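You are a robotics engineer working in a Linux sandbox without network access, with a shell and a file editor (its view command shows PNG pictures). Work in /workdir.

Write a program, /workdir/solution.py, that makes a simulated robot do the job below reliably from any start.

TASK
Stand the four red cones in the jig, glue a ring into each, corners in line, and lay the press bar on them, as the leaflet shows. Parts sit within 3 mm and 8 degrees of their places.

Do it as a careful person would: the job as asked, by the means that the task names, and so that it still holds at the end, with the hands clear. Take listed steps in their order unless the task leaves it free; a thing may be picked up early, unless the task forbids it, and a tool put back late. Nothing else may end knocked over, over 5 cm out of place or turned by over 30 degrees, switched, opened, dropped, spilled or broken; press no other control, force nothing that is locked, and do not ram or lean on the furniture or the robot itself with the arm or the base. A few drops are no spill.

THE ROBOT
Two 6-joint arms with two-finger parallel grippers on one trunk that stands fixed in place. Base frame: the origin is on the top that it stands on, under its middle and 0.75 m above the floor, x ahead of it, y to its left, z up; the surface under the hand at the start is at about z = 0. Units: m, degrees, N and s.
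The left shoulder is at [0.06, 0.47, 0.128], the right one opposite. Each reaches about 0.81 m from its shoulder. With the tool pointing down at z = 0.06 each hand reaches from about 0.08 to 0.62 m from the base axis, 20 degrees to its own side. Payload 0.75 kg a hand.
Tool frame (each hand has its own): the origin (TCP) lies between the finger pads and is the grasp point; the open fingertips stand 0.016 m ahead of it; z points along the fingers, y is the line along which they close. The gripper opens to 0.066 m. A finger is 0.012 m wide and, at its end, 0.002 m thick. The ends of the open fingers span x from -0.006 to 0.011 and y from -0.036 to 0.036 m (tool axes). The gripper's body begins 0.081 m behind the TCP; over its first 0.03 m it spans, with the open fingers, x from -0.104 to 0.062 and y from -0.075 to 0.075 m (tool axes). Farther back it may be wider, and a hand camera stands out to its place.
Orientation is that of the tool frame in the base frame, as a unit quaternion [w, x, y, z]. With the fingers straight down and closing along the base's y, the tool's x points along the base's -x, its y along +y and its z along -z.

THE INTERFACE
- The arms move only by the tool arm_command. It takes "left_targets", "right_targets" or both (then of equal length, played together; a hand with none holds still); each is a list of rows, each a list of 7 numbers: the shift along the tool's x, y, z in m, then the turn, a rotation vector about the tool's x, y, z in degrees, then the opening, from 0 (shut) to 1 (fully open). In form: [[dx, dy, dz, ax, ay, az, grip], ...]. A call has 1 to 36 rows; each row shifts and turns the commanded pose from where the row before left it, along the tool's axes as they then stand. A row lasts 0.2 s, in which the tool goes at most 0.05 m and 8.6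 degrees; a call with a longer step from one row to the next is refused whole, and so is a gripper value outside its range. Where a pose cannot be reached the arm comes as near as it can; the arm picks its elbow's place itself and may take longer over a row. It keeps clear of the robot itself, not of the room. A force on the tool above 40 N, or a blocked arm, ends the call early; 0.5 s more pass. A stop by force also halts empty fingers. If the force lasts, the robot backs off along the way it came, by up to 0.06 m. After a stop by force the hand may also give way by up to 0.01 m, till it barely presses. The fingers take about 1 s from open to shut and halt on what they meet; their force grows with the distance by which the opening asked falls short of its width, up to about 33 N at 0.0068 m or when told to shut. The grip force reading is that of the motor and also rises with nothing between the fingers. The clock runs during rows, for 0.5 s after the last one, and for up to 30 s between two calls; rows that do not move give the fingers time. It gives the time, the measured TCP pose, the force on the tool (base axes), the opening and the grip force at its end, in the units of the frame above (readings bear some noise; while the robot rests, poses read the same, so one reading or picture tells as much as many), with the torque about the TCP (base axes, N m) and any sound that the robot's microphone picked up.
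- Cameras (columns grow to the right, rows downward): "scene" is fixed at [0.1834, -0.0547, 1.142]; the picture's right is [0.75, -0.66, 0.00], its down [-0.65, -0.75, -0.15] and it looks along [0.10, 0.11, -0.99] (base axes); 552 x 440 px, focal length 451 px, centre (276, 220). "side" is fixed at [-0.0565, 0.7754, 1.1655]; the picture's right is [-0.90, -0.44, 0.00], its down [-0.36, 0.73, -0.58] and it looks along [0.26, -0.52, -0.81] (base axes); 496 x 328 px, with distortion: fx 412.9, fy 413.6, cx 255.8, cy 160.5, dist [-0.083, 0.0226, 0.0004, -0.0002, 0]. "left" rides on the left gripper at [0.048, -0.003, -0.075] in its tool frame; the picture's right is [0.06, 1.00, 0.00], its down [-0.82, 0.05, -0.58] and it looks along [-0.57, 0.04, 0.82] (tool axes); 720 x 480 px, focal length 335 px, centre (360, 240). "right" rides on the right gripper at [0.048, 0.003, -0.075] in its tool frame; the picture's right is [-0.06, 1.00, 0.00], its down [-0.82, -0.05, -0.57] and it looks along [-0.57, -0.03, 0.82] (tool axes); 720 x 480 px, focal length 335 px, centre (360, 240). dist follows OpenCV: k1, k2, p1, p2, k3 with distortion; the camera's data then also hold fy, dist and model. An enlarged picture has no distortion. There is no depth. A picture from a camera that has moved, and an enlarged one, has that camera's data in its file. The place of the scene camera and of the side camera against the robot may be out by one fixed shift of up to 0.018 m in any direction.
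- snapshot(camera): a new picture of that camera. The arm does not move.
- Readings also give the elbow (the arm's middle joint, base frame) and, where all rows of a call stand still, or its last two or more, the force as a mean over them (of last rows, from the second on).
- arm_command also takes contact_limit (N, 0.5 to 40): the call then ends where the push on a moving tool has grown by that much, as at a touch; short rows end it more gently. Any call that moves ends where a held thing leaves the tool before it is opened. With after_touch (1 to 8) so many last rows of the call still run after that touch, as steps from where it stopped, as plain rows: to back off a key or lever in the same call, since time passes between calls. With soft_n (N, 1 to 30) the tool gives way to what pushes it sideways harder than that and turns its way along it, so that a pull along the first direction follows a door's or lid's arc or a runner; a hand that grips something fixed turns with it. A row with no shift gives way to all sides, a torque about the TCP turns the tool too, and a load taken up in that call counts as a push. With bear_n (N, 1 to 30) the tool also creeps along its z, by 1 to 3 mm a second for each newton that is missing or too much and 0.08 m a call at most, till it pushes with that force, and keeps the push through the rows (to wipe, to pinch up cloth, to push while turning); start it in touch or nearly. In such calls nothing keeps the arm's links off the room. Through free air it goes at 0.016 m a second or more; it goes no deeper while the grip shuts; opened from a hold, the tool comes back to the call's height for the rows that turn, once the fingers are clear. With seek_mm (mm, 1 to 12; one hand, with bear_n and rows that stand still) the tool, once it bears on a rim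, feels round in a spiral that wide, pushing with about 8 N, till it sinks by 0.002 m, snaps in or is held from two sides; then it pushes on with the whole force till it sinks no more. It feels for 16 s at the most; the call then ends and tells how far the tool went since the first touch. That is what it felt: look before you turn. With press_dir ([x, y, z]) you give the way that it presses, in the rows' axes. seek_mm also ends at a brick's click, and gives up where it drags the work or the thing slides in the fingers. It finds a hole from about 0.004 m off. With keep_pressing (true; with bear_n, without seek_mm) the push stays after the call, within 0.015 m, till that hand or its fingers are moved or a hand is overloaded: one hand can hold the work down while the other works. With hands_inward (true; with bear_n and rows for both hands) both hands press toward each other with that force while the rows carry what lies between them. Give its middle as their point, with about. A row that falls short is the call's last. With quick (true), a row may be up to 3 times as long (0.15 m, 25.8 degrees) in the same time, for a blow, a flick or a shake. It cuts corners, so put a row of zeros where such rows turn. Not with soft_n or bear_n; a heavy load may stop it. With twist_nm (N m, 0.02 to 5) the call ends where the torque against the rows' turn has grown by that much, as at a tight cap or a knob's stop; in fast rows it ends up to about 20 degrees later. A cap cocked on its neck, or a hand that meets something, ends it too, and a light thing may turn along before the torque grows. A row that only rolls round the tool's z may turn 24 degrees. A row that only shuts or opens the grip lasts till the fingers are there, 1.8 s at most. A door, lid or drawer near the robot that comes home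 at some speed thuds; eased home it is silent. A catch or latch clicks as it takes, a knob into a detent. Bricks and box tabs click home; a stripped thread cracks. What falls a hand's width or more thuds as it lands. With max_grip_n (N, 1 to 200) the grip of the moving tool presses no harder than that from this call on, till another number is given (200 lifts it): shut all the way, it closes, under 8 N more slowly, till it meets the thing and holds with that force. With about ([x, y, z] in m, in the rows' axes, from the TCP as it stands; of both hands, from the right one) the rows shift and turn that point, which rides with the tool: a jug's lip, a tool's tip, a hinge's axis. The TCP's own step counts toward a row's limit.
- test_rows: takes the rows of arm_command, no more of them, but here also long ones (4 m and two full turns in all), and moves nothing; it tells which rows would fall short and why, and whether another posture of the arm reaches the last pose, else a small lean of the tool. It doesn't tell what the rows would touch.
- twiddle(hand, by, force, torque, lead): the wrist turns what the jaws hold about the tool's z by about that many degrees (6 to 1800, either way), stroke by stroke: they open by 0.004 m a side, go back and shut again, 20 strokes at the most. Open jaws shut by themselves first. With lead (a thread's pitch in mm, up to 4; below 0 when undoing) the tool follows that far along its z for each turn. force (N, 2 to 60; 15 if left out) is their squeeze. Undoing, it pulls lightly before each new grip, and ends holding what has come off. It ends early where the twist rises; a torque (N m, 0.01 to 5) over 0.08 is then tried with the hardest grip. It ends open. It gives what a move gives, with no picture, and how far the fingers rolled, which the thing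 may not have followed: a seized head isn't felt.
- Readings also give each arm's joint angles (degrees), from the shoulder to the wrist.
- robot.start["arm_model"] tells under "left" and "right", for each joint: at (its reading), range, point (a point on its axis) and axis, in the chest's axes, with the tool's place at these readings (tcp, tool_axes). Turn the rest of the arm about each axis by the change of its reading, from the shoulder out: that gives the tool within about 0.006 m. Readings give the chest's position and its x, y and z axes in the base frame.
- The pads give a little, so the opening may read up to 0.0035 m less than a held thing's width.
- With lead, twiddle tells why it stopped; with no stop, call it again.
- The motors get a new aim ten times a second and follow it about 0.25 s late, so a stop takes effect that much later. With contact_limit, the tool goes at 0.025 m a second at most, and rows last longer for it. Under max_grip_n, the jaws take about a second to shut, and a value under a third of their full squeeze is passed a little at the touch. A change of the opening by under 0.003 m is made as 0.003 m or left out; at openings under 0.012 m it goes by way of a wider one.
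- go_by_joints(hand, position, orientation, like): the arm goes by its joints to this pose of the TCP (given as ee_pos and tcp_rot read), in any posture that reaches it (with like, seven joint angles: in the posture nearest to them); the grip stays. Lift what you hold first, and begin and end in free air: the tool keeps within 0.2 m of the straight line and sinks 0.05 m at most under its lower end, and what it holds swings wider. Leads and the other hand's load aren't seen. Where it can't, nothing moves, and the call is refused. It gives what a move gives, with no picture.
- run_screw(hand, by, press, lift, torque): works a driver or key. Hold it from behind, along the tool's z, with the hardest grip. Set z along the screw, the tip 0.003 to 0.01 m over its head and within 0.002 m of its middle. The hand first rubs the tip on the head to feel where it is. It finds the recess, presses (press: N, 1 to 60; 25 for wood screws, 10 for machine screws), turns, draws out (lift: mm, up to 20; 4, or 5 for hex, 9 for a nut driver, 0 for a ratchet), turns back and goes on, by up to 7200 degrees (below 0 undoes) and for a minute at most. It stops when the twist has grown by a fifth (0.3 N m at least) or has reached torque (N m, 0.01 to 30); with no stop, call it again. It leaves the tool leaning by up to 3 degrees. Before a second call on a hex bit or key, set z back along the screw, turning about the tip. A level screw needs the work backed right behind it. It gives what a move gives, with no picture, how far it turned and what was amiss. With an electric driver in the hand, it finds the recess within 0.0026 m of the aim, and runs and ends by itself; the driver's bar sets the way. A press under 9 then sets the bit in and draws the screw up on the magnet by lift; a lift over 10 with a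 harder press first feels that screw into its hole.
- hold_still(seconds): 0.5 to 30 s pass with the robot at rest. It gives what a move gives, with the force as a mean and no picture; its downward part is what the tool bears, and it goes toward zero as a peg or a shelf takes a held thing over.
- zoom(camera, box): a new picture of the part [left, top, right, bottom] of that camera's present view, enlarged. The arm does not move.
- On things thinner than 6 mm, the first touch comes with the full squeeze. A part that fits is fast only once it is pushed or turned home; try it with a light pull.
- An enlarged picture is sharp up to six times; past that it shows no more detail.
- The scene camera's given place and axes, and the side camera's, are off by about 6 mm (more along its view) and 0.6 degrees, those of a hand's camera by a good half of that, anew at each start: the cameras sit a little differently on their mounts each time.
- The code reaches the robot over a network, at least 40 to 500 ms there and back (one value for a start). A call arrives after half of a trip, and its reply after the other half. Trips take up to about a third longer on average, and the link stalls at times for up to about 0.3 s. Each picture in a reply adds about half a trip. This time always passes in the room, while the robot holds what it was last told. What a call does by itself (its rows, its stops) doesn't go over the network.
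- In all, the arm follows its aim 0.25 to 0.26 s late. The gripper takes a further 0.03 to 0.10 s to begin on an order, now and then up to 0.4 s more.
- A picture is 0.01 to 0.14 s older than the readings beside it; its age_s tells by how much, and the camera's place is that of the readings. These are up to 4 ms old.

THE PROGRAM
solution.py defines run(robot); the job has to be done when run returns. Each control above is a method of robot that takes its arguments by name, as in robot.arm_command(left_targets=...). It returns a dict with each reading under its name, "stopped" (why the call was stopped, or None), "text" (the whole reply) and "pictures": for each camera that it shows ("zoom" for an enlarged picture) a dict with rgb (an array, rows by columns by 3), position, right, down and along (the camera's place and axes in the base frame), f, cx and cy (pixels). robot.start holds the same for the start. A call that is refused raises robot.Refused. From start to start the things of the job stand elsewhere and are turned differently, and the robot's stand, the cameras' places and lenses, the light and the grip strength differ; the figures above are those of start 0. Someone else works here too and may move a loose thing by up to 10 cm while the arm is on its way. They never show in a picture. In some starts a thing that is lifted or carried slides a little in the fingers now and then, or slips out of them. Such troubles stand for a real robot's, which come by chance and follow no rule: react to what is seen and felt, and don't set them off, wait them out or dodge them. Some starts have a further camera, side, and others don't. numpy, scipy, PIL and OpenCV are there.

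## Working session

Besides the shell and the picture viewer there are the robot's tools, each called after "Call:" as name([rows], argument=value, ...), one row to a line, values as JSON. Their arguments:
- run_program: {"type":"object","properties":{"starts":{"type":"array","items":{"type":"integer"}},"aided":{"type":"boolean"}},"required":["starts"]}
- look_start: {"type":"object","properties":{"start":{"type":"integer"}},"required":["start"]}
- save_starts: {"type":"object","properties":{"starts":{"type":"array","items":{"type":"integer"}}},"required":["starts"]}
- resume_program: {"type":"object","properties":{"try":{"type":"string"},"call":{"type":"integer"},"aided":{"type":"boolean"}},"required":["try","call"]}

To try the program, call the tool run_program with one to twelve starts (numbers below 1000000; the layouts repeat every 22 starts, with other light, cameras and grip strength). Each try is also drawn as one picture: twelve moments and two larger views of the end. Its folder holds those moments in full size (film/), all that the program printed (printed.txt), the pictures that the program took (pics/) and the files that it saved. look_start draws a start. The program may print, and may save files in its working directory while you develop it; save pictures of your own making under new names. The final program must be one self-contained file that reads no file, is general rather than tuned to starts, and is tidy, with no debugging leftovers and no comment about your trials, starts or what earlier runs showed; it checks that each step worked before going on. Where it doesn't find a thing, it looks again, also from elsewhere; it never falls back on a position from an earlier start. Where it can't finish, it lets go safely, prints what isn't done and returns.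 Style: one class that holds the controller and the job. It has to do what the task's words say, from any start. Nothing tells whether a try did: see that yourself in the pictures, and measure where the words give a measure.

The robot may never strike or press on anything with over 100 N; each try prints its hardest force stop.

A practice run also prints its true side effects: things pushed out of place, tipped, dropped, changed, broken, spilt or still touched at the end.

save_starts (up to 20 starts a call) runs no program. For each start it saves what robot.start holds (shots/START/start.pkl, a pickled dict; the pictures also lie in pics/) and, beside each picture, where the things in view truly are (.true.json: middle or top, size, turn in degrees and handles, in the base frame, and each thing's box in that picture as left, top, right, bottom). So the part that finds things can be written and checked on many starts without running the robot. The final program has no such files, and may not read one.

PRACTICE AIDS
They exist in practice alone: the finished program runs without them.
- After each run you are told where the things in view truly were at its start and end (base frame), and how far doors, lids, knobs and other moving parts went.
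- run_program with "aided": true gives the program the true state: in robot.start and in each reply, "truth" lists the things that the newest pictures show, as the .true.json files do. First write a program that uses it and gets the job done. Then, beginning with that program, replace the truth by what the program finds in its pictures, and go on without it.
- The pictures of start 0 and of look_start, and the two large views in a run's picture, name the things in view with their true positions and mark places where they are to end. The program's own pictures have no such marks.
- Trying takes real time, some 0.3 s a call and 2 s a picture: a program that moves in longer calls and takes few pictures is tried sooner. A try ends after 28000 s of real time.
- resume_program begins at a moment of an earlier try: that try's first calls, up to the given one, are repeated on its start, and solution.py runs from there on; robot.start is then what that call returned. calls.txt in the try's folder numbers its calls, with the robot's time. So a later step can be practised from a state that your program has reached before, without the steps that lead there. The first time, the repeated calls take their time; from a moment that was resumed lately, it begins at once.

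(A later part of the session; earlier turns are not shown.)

```bash
cd /workdir && cat src/a_head.py src/g_job.py
```

```text
"""Stand four cones in the jig, glue a ring into each and lay the press bar on them.

Every part is found by fitting the edges of a solid model to the pictures. The same fits
calibrate the arms, whose readings differ from where the hands truly are.
Lengths are in metres, angles in degrees; a twist is three degrees and three millimetres.
"""
import itertools
from collections import Counter
from functools import partial
from types import SimpleNamespace as Record

import cv2
import numpy as np
from scipy.spatial import ConvexHull, KDTree
from scipy.spatial.transform import Rotation


    # ------------------------------------------------------------ finding things

    def park(self, *hands):
        for hand in hands:
            if abs(self.joints(hand) - PARKED).max() > 5:
                self.swing(hand, PARKED)
            if self.arms[hand].adrift:
                self.realign(hand)

    def check_seat(self, name):
        """Counts a part as seated if it has been seen close enough to a seat; tells whether.

        A ring that has met fresh glue stays where it is, even if that is a little askew.
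        """
        label, place = label_of(name), self.seen_from("jig", name)
        for socket in range(KINDS[label].count if label in SEAT_HEIGHT else 0):
            glued = label == "ring" and self.last_let_go < self.fresh_until[socket] + 5
            for seat in seats_of(label, socket):
                miss = inv(seat) @ place
                error = max(norm(miss[:3, 3] / [1, 1, 2]) / 0.004, norm(rotvec(miss)) / 7)
                if error < (3 if glued else 1):
                    self.set_node(name, "jig", seat if error < 1 else place,
                                  spread(0.3, 0.3, 0.5, 0.4, 0.4, 0.4))
                    self.seated[label, socket] = name
                    if error > 1 or label == "ring" and not glued:
                        fault = "sits askew" if glued else "has met no fresh glue"
                        self.faults.append(f"the ring in cone {socket + 1} {fault}")
                    return True
        return False

    def close_up(self, name):
        return self.zoom("scene", carry(self.place(name), kind_of(name).balls[:, :3]))

    def review(self):
        """The scene camera tells which loose things have gone from their places, and where to."""
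        view = self.snapshot("scene")
        if "jig" in self.nodes:
            self.observe(view, "jig")
        for name in self.loose():
            self.add_doubt(name, 0.01 * self.nodes[name].wander)
            if not self.observe(view, name) and self.observe(self.close_up(name), name) is False:
                self.forget(name)
        for label in KINDS:
            self.discover(view, label)

    def look_down(self, spot):
        """Takes a hand's camera above a spot, from a side that varies; gives its view."""
        column = np.array([[*spot[:2], height, 0] for height in np.arange(0.01, 0.15, 0.01)])
        top, options = column[self.room_round(column) < 0.015][-1, :3], []
        for hand, yaw, pitch in itertools.product(SIDE, range(-120, 121, 30), (-40, -25, -10, 10)):
            tool = pose(top, tool_axes(yaw, pitch)) @ pose((0.013, 0, -0.19))
            cost = self.strain(hand, [tool]) + 60 * self.random.random()
            if cost < np.inf:
                eye = Record(frame=tool @ CAMERA_MOUNT[hand], balls=np.zeros((0, 4)))
                cost += self.effort(hand, tool) - 100 * self.is_free(eye, spot)
                options.append((cost, hand, tool))
        if options:
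            _, hand, tool = min(options, key=lambda option: option[0])
            self.park(other_hand(hand))
            self.travel(hand, tool)
            return self.snapshot(hand)

    def search(self, label):
        """Looks from above for missing things: where their colour shows, and then all over."""
        last, looked = self.last_seen.get(label, LOOKOUTS[0]), []
        aims = sorted(enumerate(self.spots(self.snapshot("scene"), label)[:5]),
                      key=lambda pair: 0.05 * pair[0] + norm(pair[1] - last))
        aims = [spot for _, spot in aims] + [last * [1, 1, 0], *LOOKOUTS]
        while self.missing(label) and aims and len(looked) < 14:
            looked.append(aims.pop(0))
            overview = self.look_closely("scene", looked[-1], KINDS[label].span + 0.03)
            view = self.look_down(looked[-1])
            if view:
                if "jig" in self.nodes:
                    self.observe(view, "jig")
                self.discover(view, label)
                for spot in self.spots(view, label)[:3]:
                    if norm(pixel_of(view, spot) - pixel_of(view, looked[-1])) < 110:
                        if self.missing(label):
                            self.discover_tumbled(view, overview, label, spot)
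                    elif (norm(spot - looked, axis=1).min() > 0.06
                          and norm(spot - looked[-1]) < 0.25):
                        aims.insert(0, spot)
            if self.missing(label):
                self.park(*SIDE)

    def home_of(self, name):
        """Where, from the jig, a thing belongs on the bench: at first, where it is found."""
        return self.homes.setdefault(name, levelled(label_of(name), self.seen_from("jig", name)))

    def survey(self):
        """Looks with the scene camera, then with the hands', till all is found."""
        self.review()
        if self.missing(*KINDS):
            self.park(*SIDE)
            self.review()
        for label in KINDS:
            if self.missing(label):
                self.search(label)
            if self.missing("jig"):
                raise RuntimeError("the jig isn't to be found")
        for name in self.loose():
            self.home_of(name)
            self.check_seat(name)

    def calibrate_arm(self, hand):
        """Finds how the arm's readings are out, from the bench as its camera sees it."""
        side = SIDE[hand]
        for spot, yaw, pitch in (((-0.03, 0.22, 0.24), -70, -5), ((0, 0.3, 0.2), 10, -25)):
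            spot = self.place("jig")[:3, 3] + np.multiply(spot, [1, side, 1])
            self.travel(hand, pose(spot, tool_axes(yaw * side, pitch)))
            view = self.snapshot(hand)
            for name in self.things():
                self.observe(view, name)
        self.park(hand)

    # ------------------------------------------------------------ taking hold

    def way_in(self, hand, name, grasp, leave=0.0):
        """The cost of bringing the open hand round a thing and of lifting it.

        leave is the depth to which the hand may brush other things.
        The fingertips may rest on the bench only to get at the rim of an upturned ring.
        """
        tool = self.place(name) @ grasp
        upturned = label_of(name) == "ring" and self.place(name)[2, 2] < -0.9
        tips = lowest_point(fingertips(self.arms[hand].opening), tool) + 0.005 * upturned
        if tool[2, 2] > -0.2 or tips < 0.0005 - leave:
            return np.inf
        tools = [tool @ pose(-STAND_OFF * Z), tool, lifted(hand, tool, 0.03)]
        return self.strain(hand, tools, (name, "bench"), leave=leave) + 100 * ramp(-tips, -0.003, 0)

    def best_grasp(self, names, grip, onward):
        """The easiest way to take one of some things; onward adds the cost of what follows."""
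        options, best = [], Record(cost=np.inf)
        for hand, (awkward, style) in itertools.product(SIDE, grip.grasps):
            ways = []
            for name, (cost, yaw) in itertools.product(names, grip.turns):
                grasp = spin(yaw * Z) @ style
                cost += awkward + self.way_in(hand, name, grasp)
                if cost < np.inf:
                    cost += self.effort(hand, self.place(name) @ grasp)
                    ways.append(Record(cost=cost, hand=hand, name=name, grasp=grasp))
            options += sorted(ways, key=lambda way: way.cost)[:2]
        for way in sorted(options, key=lambda way: way.cost):
            if way.cost < best.cost:
                way.cost += onward(way.hand, way.name, way.grasp)
                best = min(best, way, key=lambda way: way.cost)
        if best.cost == np.inf:
            self.away.add(names[0])
            raise RuntimeError(f"neither hand has a way to take the {names[0]}")
        return best.hand, best.name, best.grasp

    def effort(self, hand, tool):
        """A cost of a tool pose that takes long to reach or is far from the easiest posture."""
        joints = self.posture(hand, tool)
        if joints is None:
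            return np.inf
        moves = abs(joints - self.joints(hand)).max()
        moves += abs(self.joints(other_hand(hand)) - PARKED).max()
        return 0.1 * abs(joints - PARKED).sum() + 0.3 * moves

    def reach_for(self, hand, name, grasp):
        """Brings the open hand round a thing, looking at it all the way in.

        Tells whether that worked: if the thing turns out to lie otherwise, the hand draws back.
        """
        arm, first = self.arms[hand], self.place(name) @ grasp
        aim, limit = first, self.way_in(hand, name, grasp) + 200
        alike = [spin(yaw * Z) @ grasp for _, yaw in GRIPS[label_of(name)].turns]
        self.travel(hand, aim @ pose(-STAND_OFF * Z))
        for step in range(3):
            seen = self.sees(hand, name) if step else self.sees(hand, name, "jig")
            planned = inv(first) @ self.place(name)
            grasp = min(alike, key=lambda option: norm(rotvec(planned @ option)))
            change = to_twist(inv(aim) @ self.place(name) @ grasp)
            moved = norm(change[:3]) > 20 or norm(change[3:]) > (12 if step else 25)
            if not seen or moved or self.way_in(hand, name, grasp, 0.001 + 0.001 * step) > limit:
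                break
            aim = self.place(name) @ grasp
            lift = max(0, 0.002 - lowest_point(fingertips(arm.opening), aim))
            if step == 0:
                self.glide(hand, aim @ pose(-0.032 * Z), speed=0.7)
            elif norm((self.place(hand) - raised(aim, lift))[:3, 3]) > 0.0022:
                self.settle(hand, raised(aim, lift), 2, tries=2)
            if step > 1 or step == 1 and self.time_left() < 22:
                if lift > 0.001:
                    self.glide(hand, raised(self.place(hand), -lift), speed=0.3)
                return True
        if step:
            arm.shunned.append(self.joints(hand))
            self.glide(hand, aim @ pose(-STAND_OFF * Z))
        if not seen:
            self.forget(name)
            self.discover(self.snapshot(hand), label_of(name))
            if name not in self.nodes:
                self.survey()
        return False

    def astray(self, label=None):
        """The loose things that have to be put back, since they lie amiss or are hard to get at."""
        return [name for name in self.loose(label)
                if name in self.away or not is_at_rest(label_of(name), self.place(name))]

    def note_home(self, name):
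        """A thing's home is where it is first taken from, unless someone has moved it since."""
        here = levelled(label_of(name), self.seen_from("jig", name))
        moved = norm((here - self.home_of(name))[:3, 3]) > 0.03
        if name not in self.astray() and (moved or name not in self.handled):
            self.homes[name] = here
        self.handled.add(name)

    def check_hold(self, hand, *others):
        """Looks at the load, which must still be held by the part by which it was taken."""
        arm = self.arms[hand]
        if not self.sees(hand, arm.load, *others):
            raise RuntimeError(f"the {arm.load} doesn't show in the hand")
        if arm.width < arm.least_width:
            raise RuntimeError(f"the {arm.load} has slid too far in the fingers")

    def pick(self, label, grip, among, onward):
        """Grips one among the things of a kind and lifts it clear; gives the hand."""
        for hand in SIDE:
            self.set_grip(hand, grip.opening)
        for _ in range(5):
            if not among(label):
                raise RuntimeError(f"found no {label} to take")
            hand, name, grasp = self.best_grasp(among(label), grip, onward)
            self.park(other_hand(hand))
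            if self.reach_for(hand, name, grasp):
                break
        else:
            raise RuntimeError(f"the {name} doesn't stay in one place")
        arm = self.arms[hand]
        self.note_home(name)
        self.set_grip(hand, 0, max_grip_n=grip.force)
        if not grip.widths[0] < arm.width < grip.widths[1]:
            self.forget(name)
            raise RuntimeError(f"the fingers missed the {name}")
        arm.load, arm.grasp, arm.least_width = name, self.seen_from(name, hand), grip.widths[0]
        self.away.add(name)
        self.hand_over(name, hand, spread(2, 2, 2, 1.5, 1.5, 1.5))
        tools = [lifted(hand, self.place(hand), height) for height in np.arange(0.02, 0.13, 0.015)]
        load = self.load_of(hand)
        clear = (tool for tool in tools if self.strain(hand, [tool], load=load) < np.inf)
        self.glide(hand, raised(next(clear, tools[0]), 0.01), speed=0.7)
        self.check_hold(hand)
        return hand

    # ------------------------------------------------------------ setting down

    def best_seat(self, hand, name, grasp, socket):
        """The cost of the easiest seat for a thing held so, and that seat."""
        label, options = label_of(name), []
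        grip, touched = GRIPS[label], (name, self.seated.get(("cone", socket)))
        for seat in seats_of(label, socket):
            tools = [raised(self.place("jig") @ seat, height) @ grasp
                     for height in np.linspace(grip.hover, grip.release, 3)]
            cost = self.strain(hand, tools, touched)
            if cost < np.inf:
                cost += self.way_back(hand, tools[-1], touched)[0] + self.effort(hand, tools[0])
            options.append((cost, seat))
        return min(options, key=lambda option: option[0])

    def seat_cost(self, socket, hand, name, grasp):
        return self.best_seat(hand, name, grasp, socket)[0]

    def fetch(self, label, socket):
        """Takes a thing of a kind; gives the hand and the seat to which it is to go."""
        hand = self.pick(label, GRIPS[label], self.loose, partial(self.seat_cost, socket))
        name, held = self.load_of(hand)
        cost, seat = self.best_seat(hand, name, inv(held), socket)
        if cost == np.inf:
            raise RuntimeError(f"the {name} can't be brought to its seat as it is held")
        return hand, seat

    def tool_for(self, hand, seat, height):
        """The tool pose that holds the hand's load at a height above a pose on the jig."""
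        return raised(self.place("jig") @ seat, height) @ inv(self.load_of(hand)[1])

    def look_at_load(self, hand):
        """The hand's camera looks, and the scene camera at the nozzle and at the bar's holes."""
        name = self.arms[hand].load
        self.check_hold(hand, "jig", *self.things("cone"))
< truncated lines 302-333 >
... - 0.003, 0))
                self.glide(hand, raised(self.place(hand), 0.003), speed=0.2)
                self.set_grip(hand, opening)
        arm.way_out = self.way_back(hand, self.place(hand), touched)[1]

    def release(self, hand, socket, seat):
        """Lets the load drop into its seat, draws back and checks that it sits there."""
        name, self.last_let_go = self.arms[hand].load, self.clock
        self.set_node(name, "jig", seat, spread(2, 2, 3, 2, 2, 2))
        try:
            self.let_go(hand, name, self.seated.get(("cone", socket)))
            self.play(hand, self.retreat(hand, *self.arms[hand].way_out), 0.5)
            if not (self.sees(hand, name, "jig", *self.seated.values()) and self.check_seat(name)):
                raise RuntimeError(f"the {name} doesn't sit right")
        finally:
            if name not in self.seated.values():
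                self.forget(name)

    def best_rest(self, hand, name, grasp):
        """The cost of the easiest way to set a thing down at or near its home, and its pose then.

        The hand returns to where it took the thing, however that has since been seen to sit in it.
        """
        label, arm, best = label_of(name), self.arms[hand], (np.inf, None)
        tool = self.place("jig") @ self.home_of(name) @ (arm.grasp if arm.load else grasp)
        home = levelled(label, tool @ inv(grasp)) @ inv(KINDS[label].rest)
        ways = landings(label, grasp, arm.opening)
        shifts = [(0, 0), *itertools.product((0.025, 0.05, 0.1, 0.15, 0.25), range(0, 360, 45))]
        options = [(cost - ways[0][0] + 20000 * reach + 10 * min(abs(yaw), 60),
                    reach, bearing, yaw, landing)
                   for (cost, landing), (reach, bearing) in itertools.product(ways, shifts)
                   for yaw in range(-180, 180, 30 if reach > 0.05 else 15)]
        for cost, reach, bearing, yaw, landing in sorted(options, key=lambda option: option[0]):
            if cost < best[0]:
                place = home @ pose(reach * turn(bearing * Z)[:, 0], turn(yaw * Z)) @ landing
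                cost += (label == "bottle") * 1000 * (norm(place[:2, 2]) - SIDE[hand] * place[1, 2])
                cost += self.strain(hand, [raised(place, height) @ grasp for height in (0.03, 0)],
                                    ["bench"], (name, inv(grasp)))
                if cost < best[0]:
                    cost += self.way_back(hand, place @ grasp, (name, "bench"))[0] / 4
                if cost < best[0]:
                    best = cost, inv(self.place("jig")) @ place
        return best

    def carry_home(self, hand):
        """Takes the load to above the place where it is to be set down; gives that place."""
        name = self.arms[hand].load
        for step in range(3):
            cost, place = self.best_rest(hand, name, inv(self.load_of(hand)[1]))
            if cost == np.inf:
                raise RuntimeError(f"there is no room to set the {name} down")
            if not step or self.miss(hand, self.tool_for(hand, place, 0.03)) > 30:
                self.travel(hand, self.tool_for(hand, place, 0.03))
                self.sees(hand, name, "jig")
            else:
                break
        return place

    def set_down(self, hand, place):
        """Lowers the load to a place and lets it go. If it lands askew, it has to be found anew."""
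        name = self.arms[hand].load
        tool = self.tool_for(hand, place, -0.001)
        self.glide(hand, tool)
        if self.miss(hand, tool) > 4:
            self.glide(hand, tool)
        self.set_on_bench(name, self.place(name), 4)
        self.let_go(hand, name, "bench")
        if name != "bottle" or norm((place - self.home_of(name))[:2, 3]) < 0.04:
            self.away.discard(name)
        if angle_between(place[:3, 2], self.seen_from("jig", name)[:3, 2]) > 14:
            self.forget(name)
            self.upset = True

    # ------------------------------------------------------------ the steps

    def prepare(self):
        """Finds the things, and how the cameras and the arms are out."""
        for hand in SIDE:
            self.calibrate_camera(hand)
        self.park(*SIDE)
        self.survey()
        for hand in SIDE:
            self.calibrate_arm(hand)
        self.calibrated = True

    def check_empty(self, socket):
        for name in self.loose():
            miss = self.seen_from("jig", name)[:3, 3] - seats_of("ring", socket)[0][:3, 3]
            if norm(miss[:2]) < 0.035 and miss[2] > -0.06:
                raise RuntimeError(f"the {name} is in the way at socket {socket + 1}")

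    def stand_cone(self, socket):
        self.check_empty(socket)
        hand, seat = self.fetch("cone", socket)
        self.hover(hand, seat, GRIPS["cone"].hover)
        self.bring(hand, seat, 0.03, 3)
        self.settle(hand, self.tool_for(hand, seat, GRIPS["cone"].release), 2.5, tries=3)
        self.release(hand, socket, seat)

    def best_bead(self, hand, socket, grasp):
        """The cost of the easiest way to draw the nozzle along a seat, and the bottle's poses.

        The nozzle points at the middle of the stretch, so that it leans clear of the rim.
        """
        best, jig, cone = (np.inf, None), self.place("jig"), self.seated["cone", socket]
        spots = {direction: glue_spot(socket, direction) for direction in range(0, 360, 30)}
        for (skimpy, first, last), tilt, yaw, roll in itertools.product(
                ARCS, (25, 35, 45, 55), spots, range(-50, 51, 25)):
            arc = [(yaw + k) % 360 for k in range(first, last + 1, 30) if tilt < 50 or abs(k) <= 90]
            cost = skimpy + (tilt - 25) ** 2 / 6 + 15 * (9 - len(arc))
            if cost < best[0]:
                axes = tool_axes(yaw, tilt, roll - heading(grasp[:3, 2]))
                bead = [pose(spots[direction], axes) @ inv(NOZZLE) for direction in arc]
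                tools = list(jig @ bead @ grasp)
                tools = [raised(tools[len(tools) // 2], 0.04), raised(tools[0], 0.013), *tools,
                         raised(tools[-1], 0.04)]
                cost += self.effort(hand, tools[0])
            if cost < best[0]:
                cost += self.strain(hand, tools, [cone], ("bottle", inv(grasp)))
                best = min(best, (cost, bead), key=lambda option: option[0])
        return best

    def lay_bead(self, hand, socket, depth):
        """Draws the nozzle round most of a cone's seat, aimed a depth below it."""
        cost, bead = self.best_bead(hand, socket, inv(self.load_of(hand)[1]))
        if cost == np.inf:
            raise RuntimeError("the nozzle can't be brought to the seat")
        inward = (SOCKET_Y[socket] * Y - carry(bead[0], NOZZLE[:3, 3])) * [1, 1, 0]
        first = pose(0.002 * inward / norm(inward)) @ bead[0]
        self.hover(hand, bead[len(bead) // 2], 0.03)
        self.bring(hand, first, 0.013, 2)
        self.settle(hand, self.tool_for(hand, first, 0), 2.5, 0.3, tries=2)
        stroke = [self.tool_for(hand, dab, -depth) for dab in bead[1:]]
        self.glide(hand, *stroke, speed=0.17, pressing=True)
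        self.fresh_until[socket] = self.clock + OPEN_TIME
        self.arms[hand].way_out = [raised(self.place(hand), 0.035)]

    def glue_on(self, socket):
        """The area, in square mm, of the glue that shows on a cone's seat."""
        cone = self.seated["cone", socket]
        view = self.look_closely("scene", self.place(cone)[:3, 3], 0.05, cone)
        corners = np.array([glue_spot(socket, direction) for direction in range(30, 391, 60)])
        middle = np.linspace(corners[:-1], corners[1:], 32, endpoint=False).reshape(-1, 3)
        outward = (middle - SOCKET_Y[socket] * Y) * [1, 1, 0] / 0.0275
        seat = middle + np.arange(-4, 4.1)[:, None, None] / 1000 * outward
        pixels = pixel_of(view, carry(self.place("jig"), seat))
        return look_up(colour_map(view, "white"), pixels).sum()

    def put_glue(self, socket):
        """Takes the bottle, lays a bead, deeper each time, till glue shows, and puts it back."""
        hand = self.pick("bottle", GRIPS["bottle"], self.loose,
                         lambda hand, _, grasp: self.best_bead(hand, socket, grasp)[0])
        for depth in (0.001, 0.003, 0.005):
            self.lay_bead(hand, socket, depth)
            place = self.carry_home(hand)
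            if self.glue_on(socket) > 150:
                return self.set_down(hand, place)
        raise RuntimeError("no glue shows on the seat")

    def time_left(self):
        """The seconds for which glue that waits for its ring is still fresh."""
        return min((until - self.clock for socket, until in enumerate(self.fresh_until)
                    if until > self.clock and ("ring", socket) not in self.seated), default=np.inf)

    def check_fresh(self, socket, needed):
        if self.clock + needed > self.fresh_until[socket]:
            raise RuntimeError("the glue would be dry before the ring is in")

    def glue_ring(self, socket):
        """Puts glue on a cone's seat and sets a ring into it while the glue is fresh."""
        self.check_empty(socket)
        if not self.loose("ring"):
            raise RuntimeError("found no ring")
        # Glue is only put on once a ring is known to be within reach.
        self.best_grasp(self.loose("ring"), GRIPS["ring"], partial(self.seat_cost, socket))
        self.put_glue(socket)
        hand, seat = self.fetch("ring", socket)
        self.check_fresh(socket, 6)
        self.hover(hand, seat, GRIPS["ring"].hover)
        if self.time_left() > 9:
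            self.bring(hand, seat, 0.02, 4)
        bite = 0.016 - lowest_point(fingertips(self.arms[hand].width), inv(self.load_of(hand)[1]))
        self.settle(hand, self.tool_for(hand, seat, bite + 0.003), 2, 0.3, tries=2)
        self.check_fresh(socket, 0)
        self.release(hand, socket, seat)

    def put_back(self, label, attempt):
        """Takes up a thing that has gone astray and sets it down where, and as, it lay before."""
        grip = stray_grip(label, attempt)
        hand = self.pick(label, grip, self.astray, lambda *way: self.best_rest(*way)[0])
        self.set_down(hand, self.carry_home(hand))
        self.park(hand)

    def hole_misses(self):
        """Where the underside of each of the bar's holes is from the top of its pin."""
        holes = carry(self.seen_from("jig", "bar"), HOLES)
        return holes - np.sign(holes[:, 1:2]) * PIN_Y * Y - PIN_TOP * Z

    def over_pins(self, within):
        return norm(self.hole_misses()[:, :2], axis=1).max() < within

    def thread_bar(self, hand, seat):
        """Lines the bar's holes up with the pins and lowers it; tells whether it went home."""
        for _ in range(10):
            self.glide(hand, self.tool_for(hand, seat, BAR_ON_PINS + 0.005), speed=0.3)
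            if self.over_pins(0.0012):
                break
        self.look_at_load(hand)
        if not self.over_pins(0.0018):
            return False
        self.glide(hand, self.tool_for(hand, seat, BAR_ON_PINS - 0.011), speed=0.2)
        self.add_doubt("bar", spread(1.5, 0.3, 0.5, 1, 1, 2))
        self.look_at_load(hand)
        if self.hole_misses()[:, 2].max() > -0.003 or not self.over_pins(0.004):
            return False
        tool = self.tool_for(hand, seat, GRIPS["bar"].release)
        self.glide(hand, tool, speed=0.2)
        return self.miss(hand, tool) < 10

    def lay_bar(self):
        hand, seat = self.fetch("bar", 0)
        self.hover(hand, seat, GRIPS["bar"].hover)
        self.bring(hand, seat, BAR_ON_PINS + 0.012, 2)
        if not any(self.thread_bar(hand, seat) for _ in range(10)):
            raise RuntimeError("the bar doesn't go onto the pins")
        self.release(hand, 0, seat)

    # ------------------------------------------------------------ the job

    def left_to_do(self):
        """The steps of the task that aren't done, in their order, each with what it is called."""
        cones = [(f"stand a cone in socket {socket + 1}", partial(self.stand_cone, socket))
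                 for socket in range(4) if ("cone", socket) not in self.seated]
        rings = [(f"glue a ring into cone {socket + 1}", partial(self.glue_ring, socket))
                 for socket in RING_ORDER if ("ring", socket) not in self.seated]
        bar = [("lay the press bar on the rings", self.lay_bar)]
        return cones + rings + ([] if ("bar", 0) in self.seated else bar)

    def chores(self):
        """The steps that tidy up, each with what it is called."""
        texts = {name: f"put the {name} back" for name in self.astray() + self.missing("bottle")}
        return [(text, partial(self.put_back, label_of(name), self.tries[text]))
                for name, text in texts.items()]

    def recover(self):
        """Draws the hands back from what they were at, sets down their loads and parks them."""
        self.take_readings(self.robot.hold_still(seconds=1.0))
        for hand, arm in self.arms.items():
            if arm.load:
                self.play(hand, self.retreat(hand, lifted(hand, self.place(hand), 0.05)), 0.5)
                self.set_down(hand, self.carry_home(hand))
            elif arm.grip == 0 or self.gaps(hand, self.joints(hand)).min() < MARGIN:
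                self.let_go(hand, *self.things(), "bench")
        self.park(*SIDE)

    def attempt(self, action):
        """Tells whether an action went through."""
        try:
            action()
        except (RuntimeError, LookupError, ValueError, self.robot.Refused) as trouble:
            print("Trouble:", trouble)
            return False
        return True

    def clear_hands(self):
        for _ in range(3):
            if self.attempt(self.recover):
                break

    def next_step(self):
        """Looks at the bench and takes a step: first a chore, unless it was tried in vain."""
        if any(arm.grip == 0 for arm in self.arms.values()):
            self.recover()
        if not self.calibrated:
            self.prepare()
        self.survey()
        chores, steps = self.chores(), self.left_to_do()[:1]
        self.upset = bool(chores)
        if chores or steps:
            text, step = min(chores + steps,
                             key=lambda entry: self.tries[entry[0]] - 2 * (entry in chores))
            self.tries[text] += 1
            step()
            if (text, step) in steps:
                self.tries.clear()

    def work(self):
        """Takes step after step till the job is done, and tells of whatever isn't."""
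        self.take_readings(self.robot.hold_still(seconds=0.5))
        for _ in range(MOST_STEPS):
            if (self.left_to_do() or self.chores()) and not self.attempt(self.next_step):
                self.upset = True
                self.clear_hands()
        self.clear_hands()
        for text, _ in self.left_to_do() + self.chores():
            print("Not done:", text)
        for fault in self.faults:
            print("Not done:", fault)


def run(robot):
    Assembly(robot).work()
```

```bash
cd /workdir && sed -i 's/self.tool_for(hand, seat, bite + 0.003), 2, 0.3, tries=2)/self.tool_for(hand, seat, bite + 0.002), 2, 0.3, tries=2)/' src/g_job.py && grep -n "bite" src/g_job.py && cp -r src src_v14 && ./mk.sh && sed -n 282,322p src/g_job.py
```

```text
498:        bite = 0.016 - lowest_point(fingertips(self.arms[hand].width), inv(self.load_of(hand)[1]))
499:        self.settle(hand, self.tool_for(hand, seat, bite + 0.002), 2, 0.3, tries=2)
    def look_at_load(self, hand):
        """The hand's camera looks, and the scene camera at the nozzle and at the bar's holes."""
        name = self.arms[hand].load
        self.check_hold(hand, "jig", *self.things("cone"))
        for point in carry(self.place(name), CLOSE_UPS.get(name, np.zeros((0, 3)))):
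            self.look_closely("scene", point, 0.08, "jig", *self.things("cone"), name)

    def hover(self, hand, seat, height):
        self.travel(hand, self.tool_for(hand, seat, height))
        self.look_at_load(hand)

    def bring(self, hand, seat, height, within):
        """Moves the load to a height above a pose on the jig, till it is seen there."""
        for _ in range(4):
            self.settle(hand, self.tool_for(hand, seat, height), within)
            self.look_at_load(hand)
            if self.miss(hand, self.tool_for(hand, seat, height)) < within + 1.5:
                break

    def way_back(self, hand, tool, touched):
        """The cost of the easiest way for the open hand to draw back, and that way."""
        ways = []
        for swing in (0, 15, -15, 30, -30):
            swung = pose(tool[:3, 3], turn(swing * Z) @ tool[:3, :3])
            way = between(tool, swung @ pose(-WITHDRAWAL * Z), 3)
            ways.append((self.strain(hand, way, touched) + abs(swing), way))
        return min(ways, key=lambda way: way[0])

    def let_go(self, hand, *touched):
        """Opens the hand and plans its way out; fingers that are caught in something rise first."""
        arm = self.arms[hand]
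        opening, arm.load = arm.opening, None
        self.set_grip(hand, opening)
        for _ in range(4):
            if arm.width < opening - 0.003:
                self.set_grip(hand, max(arm.width - 0.003, 0))
                self.glide(hand, raised(self.place(hand), 0.003), speed=0.2)
                self.set_grip(hand, opening)
        arm.way_out = self.way_back(hand, self.place(hand), touched)[1]

    def release(self, hand, socket, seat):
```

Call:
run_program(starts=[104,105,106,107,108,109,110,111,112,113,114,115])

```text
start 104: the program ran to its end; ended at 626 s after 334 calls; force stops 0; side effects: none; picture: runs/083_start104/film.png
truly, at the start (base frame, m): red cone middle [0.27, 0.284, 0.018], turned 95.0 degrees; cream ring middle [0.27, -0.391, 0.008], turned -177.0 degrees; red cone middle [0.27, 0.396, 0.018], turned 86.0 degrees; cream ring middle [0.076, -0.324, 0.008], turned -23.0 degrees; red cone middle [0.4, 0.286, 0.018], turned 84.0 degrees; cream ring middle [0.426, -0.339, 0.008], turned -100.0 degrees; red cone middle [0.4, 0.394, 0.018], turned 93.0 degrees; cream ring middle [0.373, -0.535, 0.008], turned -29.0 degrees; press bar middle [0.403, -0.01, 0.024], turned 99.0 degrees; gel glue bottle middle [0.347, -0.366, 0.054], turned -127.0 degrees
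truly, at the end (base frame, m): red cone middle [0.283, 0.12, 0.067], turned 90.0 degrees; cream ring middle [0.283, -0.08, 0.109], turned -90.0 degrees; red cone middle [0.283, 0.02, 0.067], turned -30.0 degrees; cream ring middle [0.284, -0.179, 0.109], turned -29.0 degrees; red cone middle [0.283, -0.08, 0.067], turned -30.0 degrees; cream ring middle [0.283, 0.12, 0.109], turned -149.0 degrees; red cone middle [0.283, -0.18, 0.067], turned 30.0 degrees; cream ring middle [0.283, 0.02, 0.109], turned 30.0 degrees; press bar middle [0.282, -0.03, 0.141], turned 90.0 degrees; gel glue bottle middle [0.346, -0.366, 0.054], turned -123.0 degrees

start 105: the program ran to its end; ended at 640 s after 339 calls; force stops 0; side effects: none; picture: runs/083_start105/film.png
truly, at the start (base frame, m): red cone middle [0.27, 0.284, 0.018], turned 95.0 degrees; cream ring middle [0.321, -0.366, 0.008], turned -118.0 degrees; red cone middle [0.27, 0.396, 0.018], turned 86.0 degrees; cream ring middle [0.332, -0.507, 0.008], turned 37.0 degrees; red cone middle [0.4, 0.286, 0.018], turned 84.0 degrees; cream ring middle [0.532, -0.336, 0.008], turned -104.0 degrees; red cone middle [0.4, 0.394, 0.018], turned 93.0 degrees; cream ring middle [0.165, -0.218, 0.008], turned -7.0 degrees; press bar middle [0.4, -0.009, 0.024], turned -91.0 degrees; gel glue bottle middle [0.44, -0.28, 0.054], turned -89.0 degrees; brown roof middle [0.323, 0.756, 0.05], turned -60.0 degrees
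truly, at the end (base frame, m): red cone middle [0.283, 0.12, 0.067], turned 90.0 degrees; cream ring middle [0.283, 0.12, 0.109], turned -150.0 degrees; red cone middle [0.283, -0.08, 0.067], turned -30.0 degrees; cream ring middle [0.282, 0.021, 0.109], turned 89.0 degrees; red cone middle [0.283, 0.02, 0.067], turned -30.0 degrees; cream ring middle [0.284, -0.08, 0.109], turned -90.0 degrees; red cone middle [0.283, -0.18, 0.067], turned -30.0 degrees; cream ring middle [0.284, -0.18, 0.109], turned -90.0 degrees; press bar middle [0.284, -0.031, 0.141], turned -90.0 degrees; gel glue bottle middle [0.445, -0.28, 0.054], turned -89.0 degrees

start 106: the program ran to its end; ended at 737 s after 343 calls; force stops 0; side effects: none; picture: runs/083_start106/film.png
truly, at the start (base frame, m): red cone middle [0.17, 0.234, 0.018], turned 95.0 degrees; cream ring middle [0.266, -0.38, 0.008], turned 164.0 degrees; red cone middle [0.17, 0.346, 0.018], turned 86.0 degrees; cream ring middle [0.182, -0.615, 0.008], turned 75.0 degrees; red cone middle [0.3, 0.236, 0.018], turned 84.0 degrees; cream ring middle [0.073, -0.135, 0.008], turned -108.0 degrees; red cone middle [0.3, 0.344, 0.018], turned 93.0 degrees; cream ring middle [0.014, -0.328, 0.008], turned -163.0 degrees; press bar middle [0.314, -0.072, 0.024], turned -92.0 degrees; gel glue bottle middle [0.337, -0.369, 0.054], turned -99.0 degrees; leaflet middle [0.503, -0.162, 0.133], turned -96.0 degrees
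truly, at the end (base frame, m): red cone middle [0.183, -0.03, 0.067], turned -30.0 degrees; cream ring middle [0.183, 0.07, 0.109], turned -151.0 degrees; red cone middle [0.183, 0.07, 0.067], turned -90.0 degrees; cream ring middle [0.183, -0.028, 0.112], turned 90.0 degrees; red cone middle [0.183, -0.13, 0.067], turned 30.0 degrees; cream ring middle [0.183, -0.13, 0.109], turned 150.0 degrees; red cone middle [0.183, -0.23, 0.067], turned -30.0 degrees; cream ring middle [0.183, -0.231, 0.109], turned 150.0 degrees; press bar middle [0.183, -0.081, 0.144], turned -90.0 degrees; gel glue bottle middle [0.338, -0.368, 0.054], turned -99.0 degrees; brown roof middle [0.223, 0.706, 0.05], turned -60.0 degrees

start 107: the program ran to its end; ended at 722 s after 326 calls; force stops 0; side effects: none; picture: runs/083_start107/film.png
truly, at the start (base frame, m): red cone middle [0.27, 0.284, 0.018], turned 95.0 degrees; cream ring middle [0.1, -0.276, 0.008], turned -127.0 degrees; red cone middle [0.27, 0.396, 0.018], turned 86.0 degrees; cream ring middle [0.113, -0.034, 0.008], turned 179.0 degrees; red cone middle [0.4, 0.286, 0.018], turned 84.0 degrees; cream ring middle [0.571, -0.301, 0.008], turned -8.0 degrees; red cone middle [0.4, 0.394, 0.018], turned 93.0 degrees; cream ring middle [0.414, -0.491, 0.008], turned 25.0 degrees; press bar middle [0.406, -0.03, 0.024], turned -96.0 degrees; gel glue bottle middle [0.363, -0.322, 0.054], turned -107.0 degrees
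truly, at the end (base frame, m): red cone middle [0.283, 0.12, 0.067], turned 90.0 degrees; cream ring middle [0.283, 0.02, 0.109], turned 150.0 degrees; red cone middle [0.283, -0.08, 0.067], turned -30.0 degrees; cream ring middle [0.283, -0.08, 0.109], turned 151.0 degrees; red cone middle [0.283, 0.02, 0.067], turned -30.0 degrees; cream ring middle [0.284, -0.18, 0.109], turned 91.0 degrees; red cone middle [0.283, -0.18, 0.067], turned -30.0 degrees; cream ring middle [0.283, 0.12, 0.109], turned 90.0 degrees; press bar middle [0.282, -0.031, 0.141], turned -90.0 degrees; gel glue bottle middle [0.363, -0.325, 0.054], turned -105.0 degrees

start 108: the program ran to its end; ended at 644 s after 345 calls; force stops 0; side effects: none; picture: runs/083_start108/film.png
truly, at the start (base frame, m): red cone middle [0.27, 0.284, 0.018], turned 95.0 degrees; cream ring middle [0.163, -0.332, 0.008], turned 128.0 degrees; red cone middle [0.27, 0.396, 0.018], turned 86.0 degrees; cream ring middle [0.11, -0.081, 0.008], turned 0.0 degrees; red cone middle [0.4, 0.286, 0.018], turned 84.0 degrees; cream ring middle [0.275, -0.361, 0.008], turned -117.0 degrees; red cone middle [0.4, 0.394, 0.018], turned 93.0 degrees; cream ring middle [0.376, -0.445, 0.008], turned 167.0 degrees; press bar middle [0.388, -0.006, 0.024], turned -86.0 degrees; gel glue bottle middle [0.444, -0.339, 0.054], turned -67.0 degrees
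truly, at the end (base frame, m): red cone middle [0.283, 0.12, 0.067], turned 90.0 degrees; cream ring middle [0.283, -0.18, 0.109], turned 30.0 degrees; red cone middle [0.283, -0.08, 0.067], turned -30.0 degrees; cream ring middle [0.283, -0.08, 0.109], turned -30.0 degrees; red cone middle [0.283, 0.02, 0.067], turned -30.0 degrees; cream ring middle [0.283, 0.021, 0.109], turned -149.0 degrees; red cone middle [0.283, -0.18, 0.067], turned -30.0 degrees; cream ring middle [0.283, 0.12, 0.109], turned 150.0 degrees; press bar middle [0.283, -0.03, 0.141], turned -90.0 degrees; gel glue bottle middle [0.445, -0.339, 0.054], turned -66.0 degrees

start 109: the program ran to its end; ended at 630 s after 342 calls; force stops 0; side effects: none; picture: runs/083_start109/film.png
truly, at the start (base frame, m): red cone middle [0.27, 0.234, 0.018], turned 95.0 degrees; cream ring middle [0.193, -0.238, 0.008], turned -85.0 degrees; red cone middle [0.27, 0.346, 0.018], turned 86.0 degrees; cream ring middle [0.298, -0.4, 0.008], turned -38.0 degrees; red cone middle [0.4, 0.236, 0.018], turned 84.0 degrees; cream ring middle [0.169, 0.006, 0.008], turned -128.0 degrees; red cone middle [0.4, 0.344, 0.018], turned 93.0 degrees; cream ring middle [0.198, -0.402, 0.008], turned 180.0 degrees; press bar middle [0.403, -0.068, 0.024], turned -91.0 degrees; brown roof middle [0.323, 0.706, 0.05], turned -60.0 degrees; gel glue bottle middle [0.483, -0.335, 0.054], turned -94.0 degrees; grey battlement middle [0.228, 0.725, 0.029], turned -90.0 degrees
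truly, at the end (base frame, m): red cone middle [0.283, 0.07, 0.067], turned 90.0 degrees; cream ring middle [0.284, -0.23, 0.109], turned -150.0 degrees; red cone middle [0.283, -0.03, 0.067], turned -30.0 degrees; cream ring middle [0.282, 0.07, 0.109], turned -31.0 degrees; red cone middle [0.283, -0.13, 0.067], turned -30.0 degrees; cream ring middle [0.283, -0.03, 0.109], turned 150.0 degrees; red cone middle [0.283, -0.23, 0.067], turned 30.0 degrees; cream ring middle [0.283, -0.129, 0.109], turned -91.0 degrees; press bar middle [0.283, -0.08, 0.141], turned -90.0 degrees; brown roof middle [0.323, 0.706, 0.05], turned -60.0 degrees; gel glue bottle middle [0.487, -0.331, 0.054], turned -92.0 degrees; grey battlement middle [0.228, 0.725, 0.029], turned -90.0 degrees

start 110: the program ran to its end; ended at 707 s after 372 calls; force stops 0; side effects: none; picture: runs/083_start110/film.png
truly, at the start (base frame, m): red cone middle [0.27, 0.284, 0.018], turned 95.0 degrees; cream ring middle [0.182, -0.262, 0.008], turned 92.0 degrees; red cone middle [0.27, 0.396, 0.018], turned 86.0 degrees; cream ring middle [0.185, -0.372, 0.008], turned -83.0 degrees; red cone middle [0.4, 0.286, 0.018], turned 84.0 degrees; cream ring middle [0.506, -0.364, 0.008], turned 15.0 degrees; red cone middle [0.4, 0.394, 0.018], turned 93.0 degrees; cream ring middle [0.386, -0.395, 0.008], turned 18.0 degrees; press bar middle [0.405, -0.015, 0.024], turned -93.0 degrees; gel glue bottle middle [0.354, -0.291, 0.054], turned -110.0 degrees
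truly, at the end (base frame, m): red cone middle [0.283, 0.12, 0.067], turned 90.0 degrees; cream ring middle [0.284, -0.081, 0.109], turned 29.0 degrees; red cone middle [0.283, -0.08, 0.067], turned -30.0 degrees; cream ring middle [0.283, -0.18, 0.109], turned -30.0 degrees; red cone middle [0.283, 0.02, 0.067], turned -30.0 degrees; cream ring middle [0.283, 0.12, 0.109], turned 30.0 degrees; red cone middle [0.283, -0.18, 0.067], turned -30.0 degrees; cream ring middle [0.282, 0.019, 0.109], turned 27.0 degrees; press bar middle [0.284, -0.031, 0.142], turned -90.0 degrees; gel glue bottle middle [0.357, -0.294, 0.054], turned -99.0 degrees
Trouble: the right arm was stopped: stopped in row 4 (right hand): the held thing left the tool; the commanded pose is now the measured one

start 111: the program ran to its end; ended at 731 s after 325 calls; force stops 0; side effects: none; picture: runs/083_start111/film.png
truly, at the start (base frame, m): red cone middle [0.27, 0.234, 0.018], turned 95.0 degrees; cream ring middle [0.316, -0.388, 0.008], turned -51.0 degrees; red cone middle [0.27, 0.346, 0.018], turned 86.0 degrees; cream ring middle [0.214, -0.401, 0.008], turned 120.0 degrees; red cone middle [0.4, 0.236, 0.018], turned 84.0 degrees; cream ring middle [0.147, -0.124, 0.008], turned 174.0 degrees; red cone middle [0.4, 0.344, 0.018], turned 93.0 degrees; cream ring middle [0.514, -0.376, 0.008], turned -126.0 degrees; press bar middle [0.41, -0.066, 0.024], turned -95.0 degrees; gel glue bottle middle [0.389, -0.347, 0.054], turned -95.0 degrees
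truly, at the end (base frame, m): red cone middle [0.283, 0.07, 0.067], turned 90.0 degrees; cream ring middle [0.283, 0.07, 0.109], turned -30.0 degrees; red cone middle [0.283, -0.03, 0.067], turned -30.0 degrees; cream ring middle [0.283, -0.231, 0.109], turned -149.0 degrees; red cone middle [0.283, -0.13, 0.067], turned -30.0 degrees; cream ring middle [0.283, -0.13, 0.109], turned 90.0 degrees; red cone middle [0.283, -0.23, 0.067], turned 30.0 degrees; cream ring middle [0.284, -0.032, 0.11], turned -89.0 degrees; press bar middle [0.282, -0.08, 0.143], turned -90.0 degrees; gel glue bottle middle [0.393, -0.348, 0.054], turned -94.0 degrees; brown roof middle [0.323, 0.706, 0.05], turned -60.0 degrees; grey battlement middle [0.228, 0.725, 0.029], turned -90.0 degrees

start 112: the program ran to its end; ended at 749 s after 372 calls; force stops 0; side effects: none; picture: runs/083_start112/film.png
truly, at the start (base frame, m): red cone middle [0.27, 0.284, 0.018], turned 95.0 degrees; cream ring middle [0.206, -0.421, 0.008], turned 2.0 degrees; red cone middle [0.27, 0.396, 0.018], turned 86.0 degrees; cream ring middle [0.283, -0.504, 0.008], turned 176.0 degrees; red cone middle [0.4, 0.286, 0.018], turned 84.0 degrees; cream ring middle [0.14, -0.294, 0.008], turned -39.0 degrees; red cone middle [0.4, 0.394, 0.018], turned 93.0 degrees; cream ring middle [0.308, -0.352, 0.008], turned -145.0 degrees; press bar middle [0.404, -0.023, 0.024], turned 90.0 degrees; gel glue bottle middle [0.435, -0.333, 0.054], turned -107.0 degrees
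truly, at the end (base frame, m): red cone middle [0.283, 0.12, 0.067], turned 90.0 degrees; cream ring middle [0.283, -0.181, 0.11], turned 89.0 degrees; red cone middle [0.283, -0.08, 0.067], turned -30.0 degrees; cream ring middle [0.282, 0.02, 0.109], turned -150.0 degrees; red cone middle [0.283, 0.02, 0.067], turned -30.0 degrees; cream ring middle [0.283, -0.08, 0.109], turned -90.0 degrees; red cone middle [0.283, -0.18, 0.067], turned -30.0 degrees; cream ring middle [0.283, 0.117, 0.11], turned 150.0 degrees; press bar middle [0.284, -0.029, 0.144], turned 90.0 degrees; gel glue bottle middle [0.438, -0.334, 0.054], turned -105.0 degrees
Trouble: the right arm was stopped: out of reach

start 113: the program ran to its end; ended at 738 s after 324 calls; force stops 0; side effects: none; picture: runs/083_start113/film.png
truly, at the start (base frame, m): red cone middle [0.27, 0.284, 0.018], turned 95.0 degrees; cream ring middle [0.262, -0.551, 0.008], turned -120.0 degrees; red cone middle [0.27, 0.396, 0.018], turned 86.0 degrees; cream ring middle [0.092, -0.165, 0.008], turned 15.0 degrees; red cone middle [0.4, 0.286, 0.018], turned 84.0 degrees; cream ring middle [0.392, -0.394, 0.008], turned 175.0 degrees; red cone middle [0.4, 0.394, 0.018], turned 93.0 degrees; cream ring middle [0.23, -0.387, 0.008], turned -62.0 degrees; press bar middle [0.378, -0.034, 0.024], turned -90.0 degrees; gel glue bottle middle [0.35, -0.31, 0.054], turned -92.0 degrees; brown roof middle [0.323, 0.756, 0.05], turned -60.0 degrees; grey battlement middle [0.228, 0.775, 0.029], turned -90.0 degrees
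truly, at the end (base frame, m): red cone middle [0.283, 0.12, 0.067], turned 90.0 degrees; cream ring middle [0.283, -0.08, 0.109], turned -90.0 degrees; red cone middle [0.283, 0.02, 0.067], turned -30.0 degrees; cream ring middle [0.283, 0.021, 0.109], turned -31.0 degrees; red cone middle [0.283, -0.08, 0.067], turned -30.0 degrees; cream ring middle [0.283, 0.12, 0.109], turned 150.0 degrees; red cone middle [0.283, -0.18, 0.067], turned 30.0 degrees; cream ring middle [0.283, -0.179, 0.109], turned -30.0 degrees; press bar middle [0.283, -0.03, 0.141], turned -90.0 degrees; gel glue bottle middle [0.354, -0.309, 0.054], turned -91.0 degrees

start 114: the program ran to its end; ended at 778 s after 351 calls; force stops 0; side effects: none; picture: runs/083_start114/film.png
truly, at the start (base frame, m): red cone middle [0.27, 0.284, 0.018], turned 95.0 degrees; cream ring middle [0.13, -0.001, 0.008], turned -94.0 degrees; red cone middle [0.27, 0.396, 0.018], turned 86.0 degrees; cream ring middle [0.151, -0.349, 0.008], turned 12.0 degrees; red cone middle [0.4, 0.286, 0.018], turned 84.0 degrees; cream ring middle [0.25, -0.361, 0.008], turned 41.0 degrees; red cone middle [0.4, 0.394, 0.018], turned 93.0 degrees; cream ring middle [0.337, -0.492, 0.008], turned 22.0 degrees; press bar middle [0.412, -0.024, 0.024], turned -96.0 degrees; gel glue bottle middle [0.447, -0.332, 0.054], turned -122.0 degrees; brown roof middle [0.323, 0.756, 0.05], turned -60.0 degrees; grey battlement middle [0.228, 0.775, 0.029], turned -90.0 degrees
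truly, at the end (base frame, m): red cone middle [0.283, 0.12, 0.067], turned 90.0 degrees; cream ring middle [0.282, -0.08, 0.109], turned -150.0 degrees; red cone middle [0.283, -0.08, 0.067], turned -30.0 degrees; cream ring middle [0.282, -0.18, 0.109], turned 30.0 degrees; red cone middle [0.283, 0.02, 0.067], turned -29.0 degrees; cream ring middle [0.284, 0.02, 0.109], turned 32.0 degrees; red cone middle [0.283, -0.18, 0.067], turned -30.0 degrees; cream ring middle [0.283, 0.12, 0.109], turned 90.0 degrees; press bar middle [0.283, -0.031, 0.141], turned -90.0 degrees; gel glue bottle middle [0.449, -0.336, 0.054], turned -123.0 degrees

start 115: the program ran to its end; ended at 707 s after 346 calls; force stops 0; side effects: none; picture: runs/083_start115/film.png
truly, at the start (base frame, m): red cone middle [0.27, 0.284, 0.018], turned 95.0 degrees; cream ring middle [0.442, -0.372, 0.008], turned -110.0 degrees; red cone middle [0.27, 0.396, 0.018], turned 86.0 degrees; cream ring middle [0.137, -0.335, 0.008], turned 98.0 degrees; red cone middle [0.4, 0.286, 0.018], turned 84.0 degrees; cream ring middle [0.255, -0.361, 0.008], turned -62.0 degrees; red cone middle [0.4, 0.394, 0.018], turned 93.0 degrees; cream ring middle [0.35, -0.548, 0.008], turned -20.0 degrees; press bar middle [0.421, -0.013, 0.024], turned -90.0 degrees; gel glue bottle middle [0.4, -0.274, 0.054], turned -92.0 degrees
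truly, at the end (base frame, m): red cone middle [0.283, 0.12, 0.067], turned 90.0 degrees; cream ring middle [0.283, 0.12, 0.109], turned -90.0 degrees; red cone middle [0.283, -0.08, 0.067], turned -30.0 degrees; cream ring middle [0.282, -0.181, 0.109], turned 150.0 degrees; red cone middle [0.283, 0.02, 0.067], turned -30.0 degrees; cream ring middle [0.283, -0.08, 0.109], turned -30.0 degrees; red cone middle [0.283, -0.18, 0.067], turned -30.0 degrees; cream ring middle [0.283, 0.018, 0.109], turned 88.0 degrees; press bar middle [0.284, -0.031, 0.142], turned -90.0 degrees; gel glue bottle middle [0.399, -0.274, 0.054], turned -91.0 degrees
```

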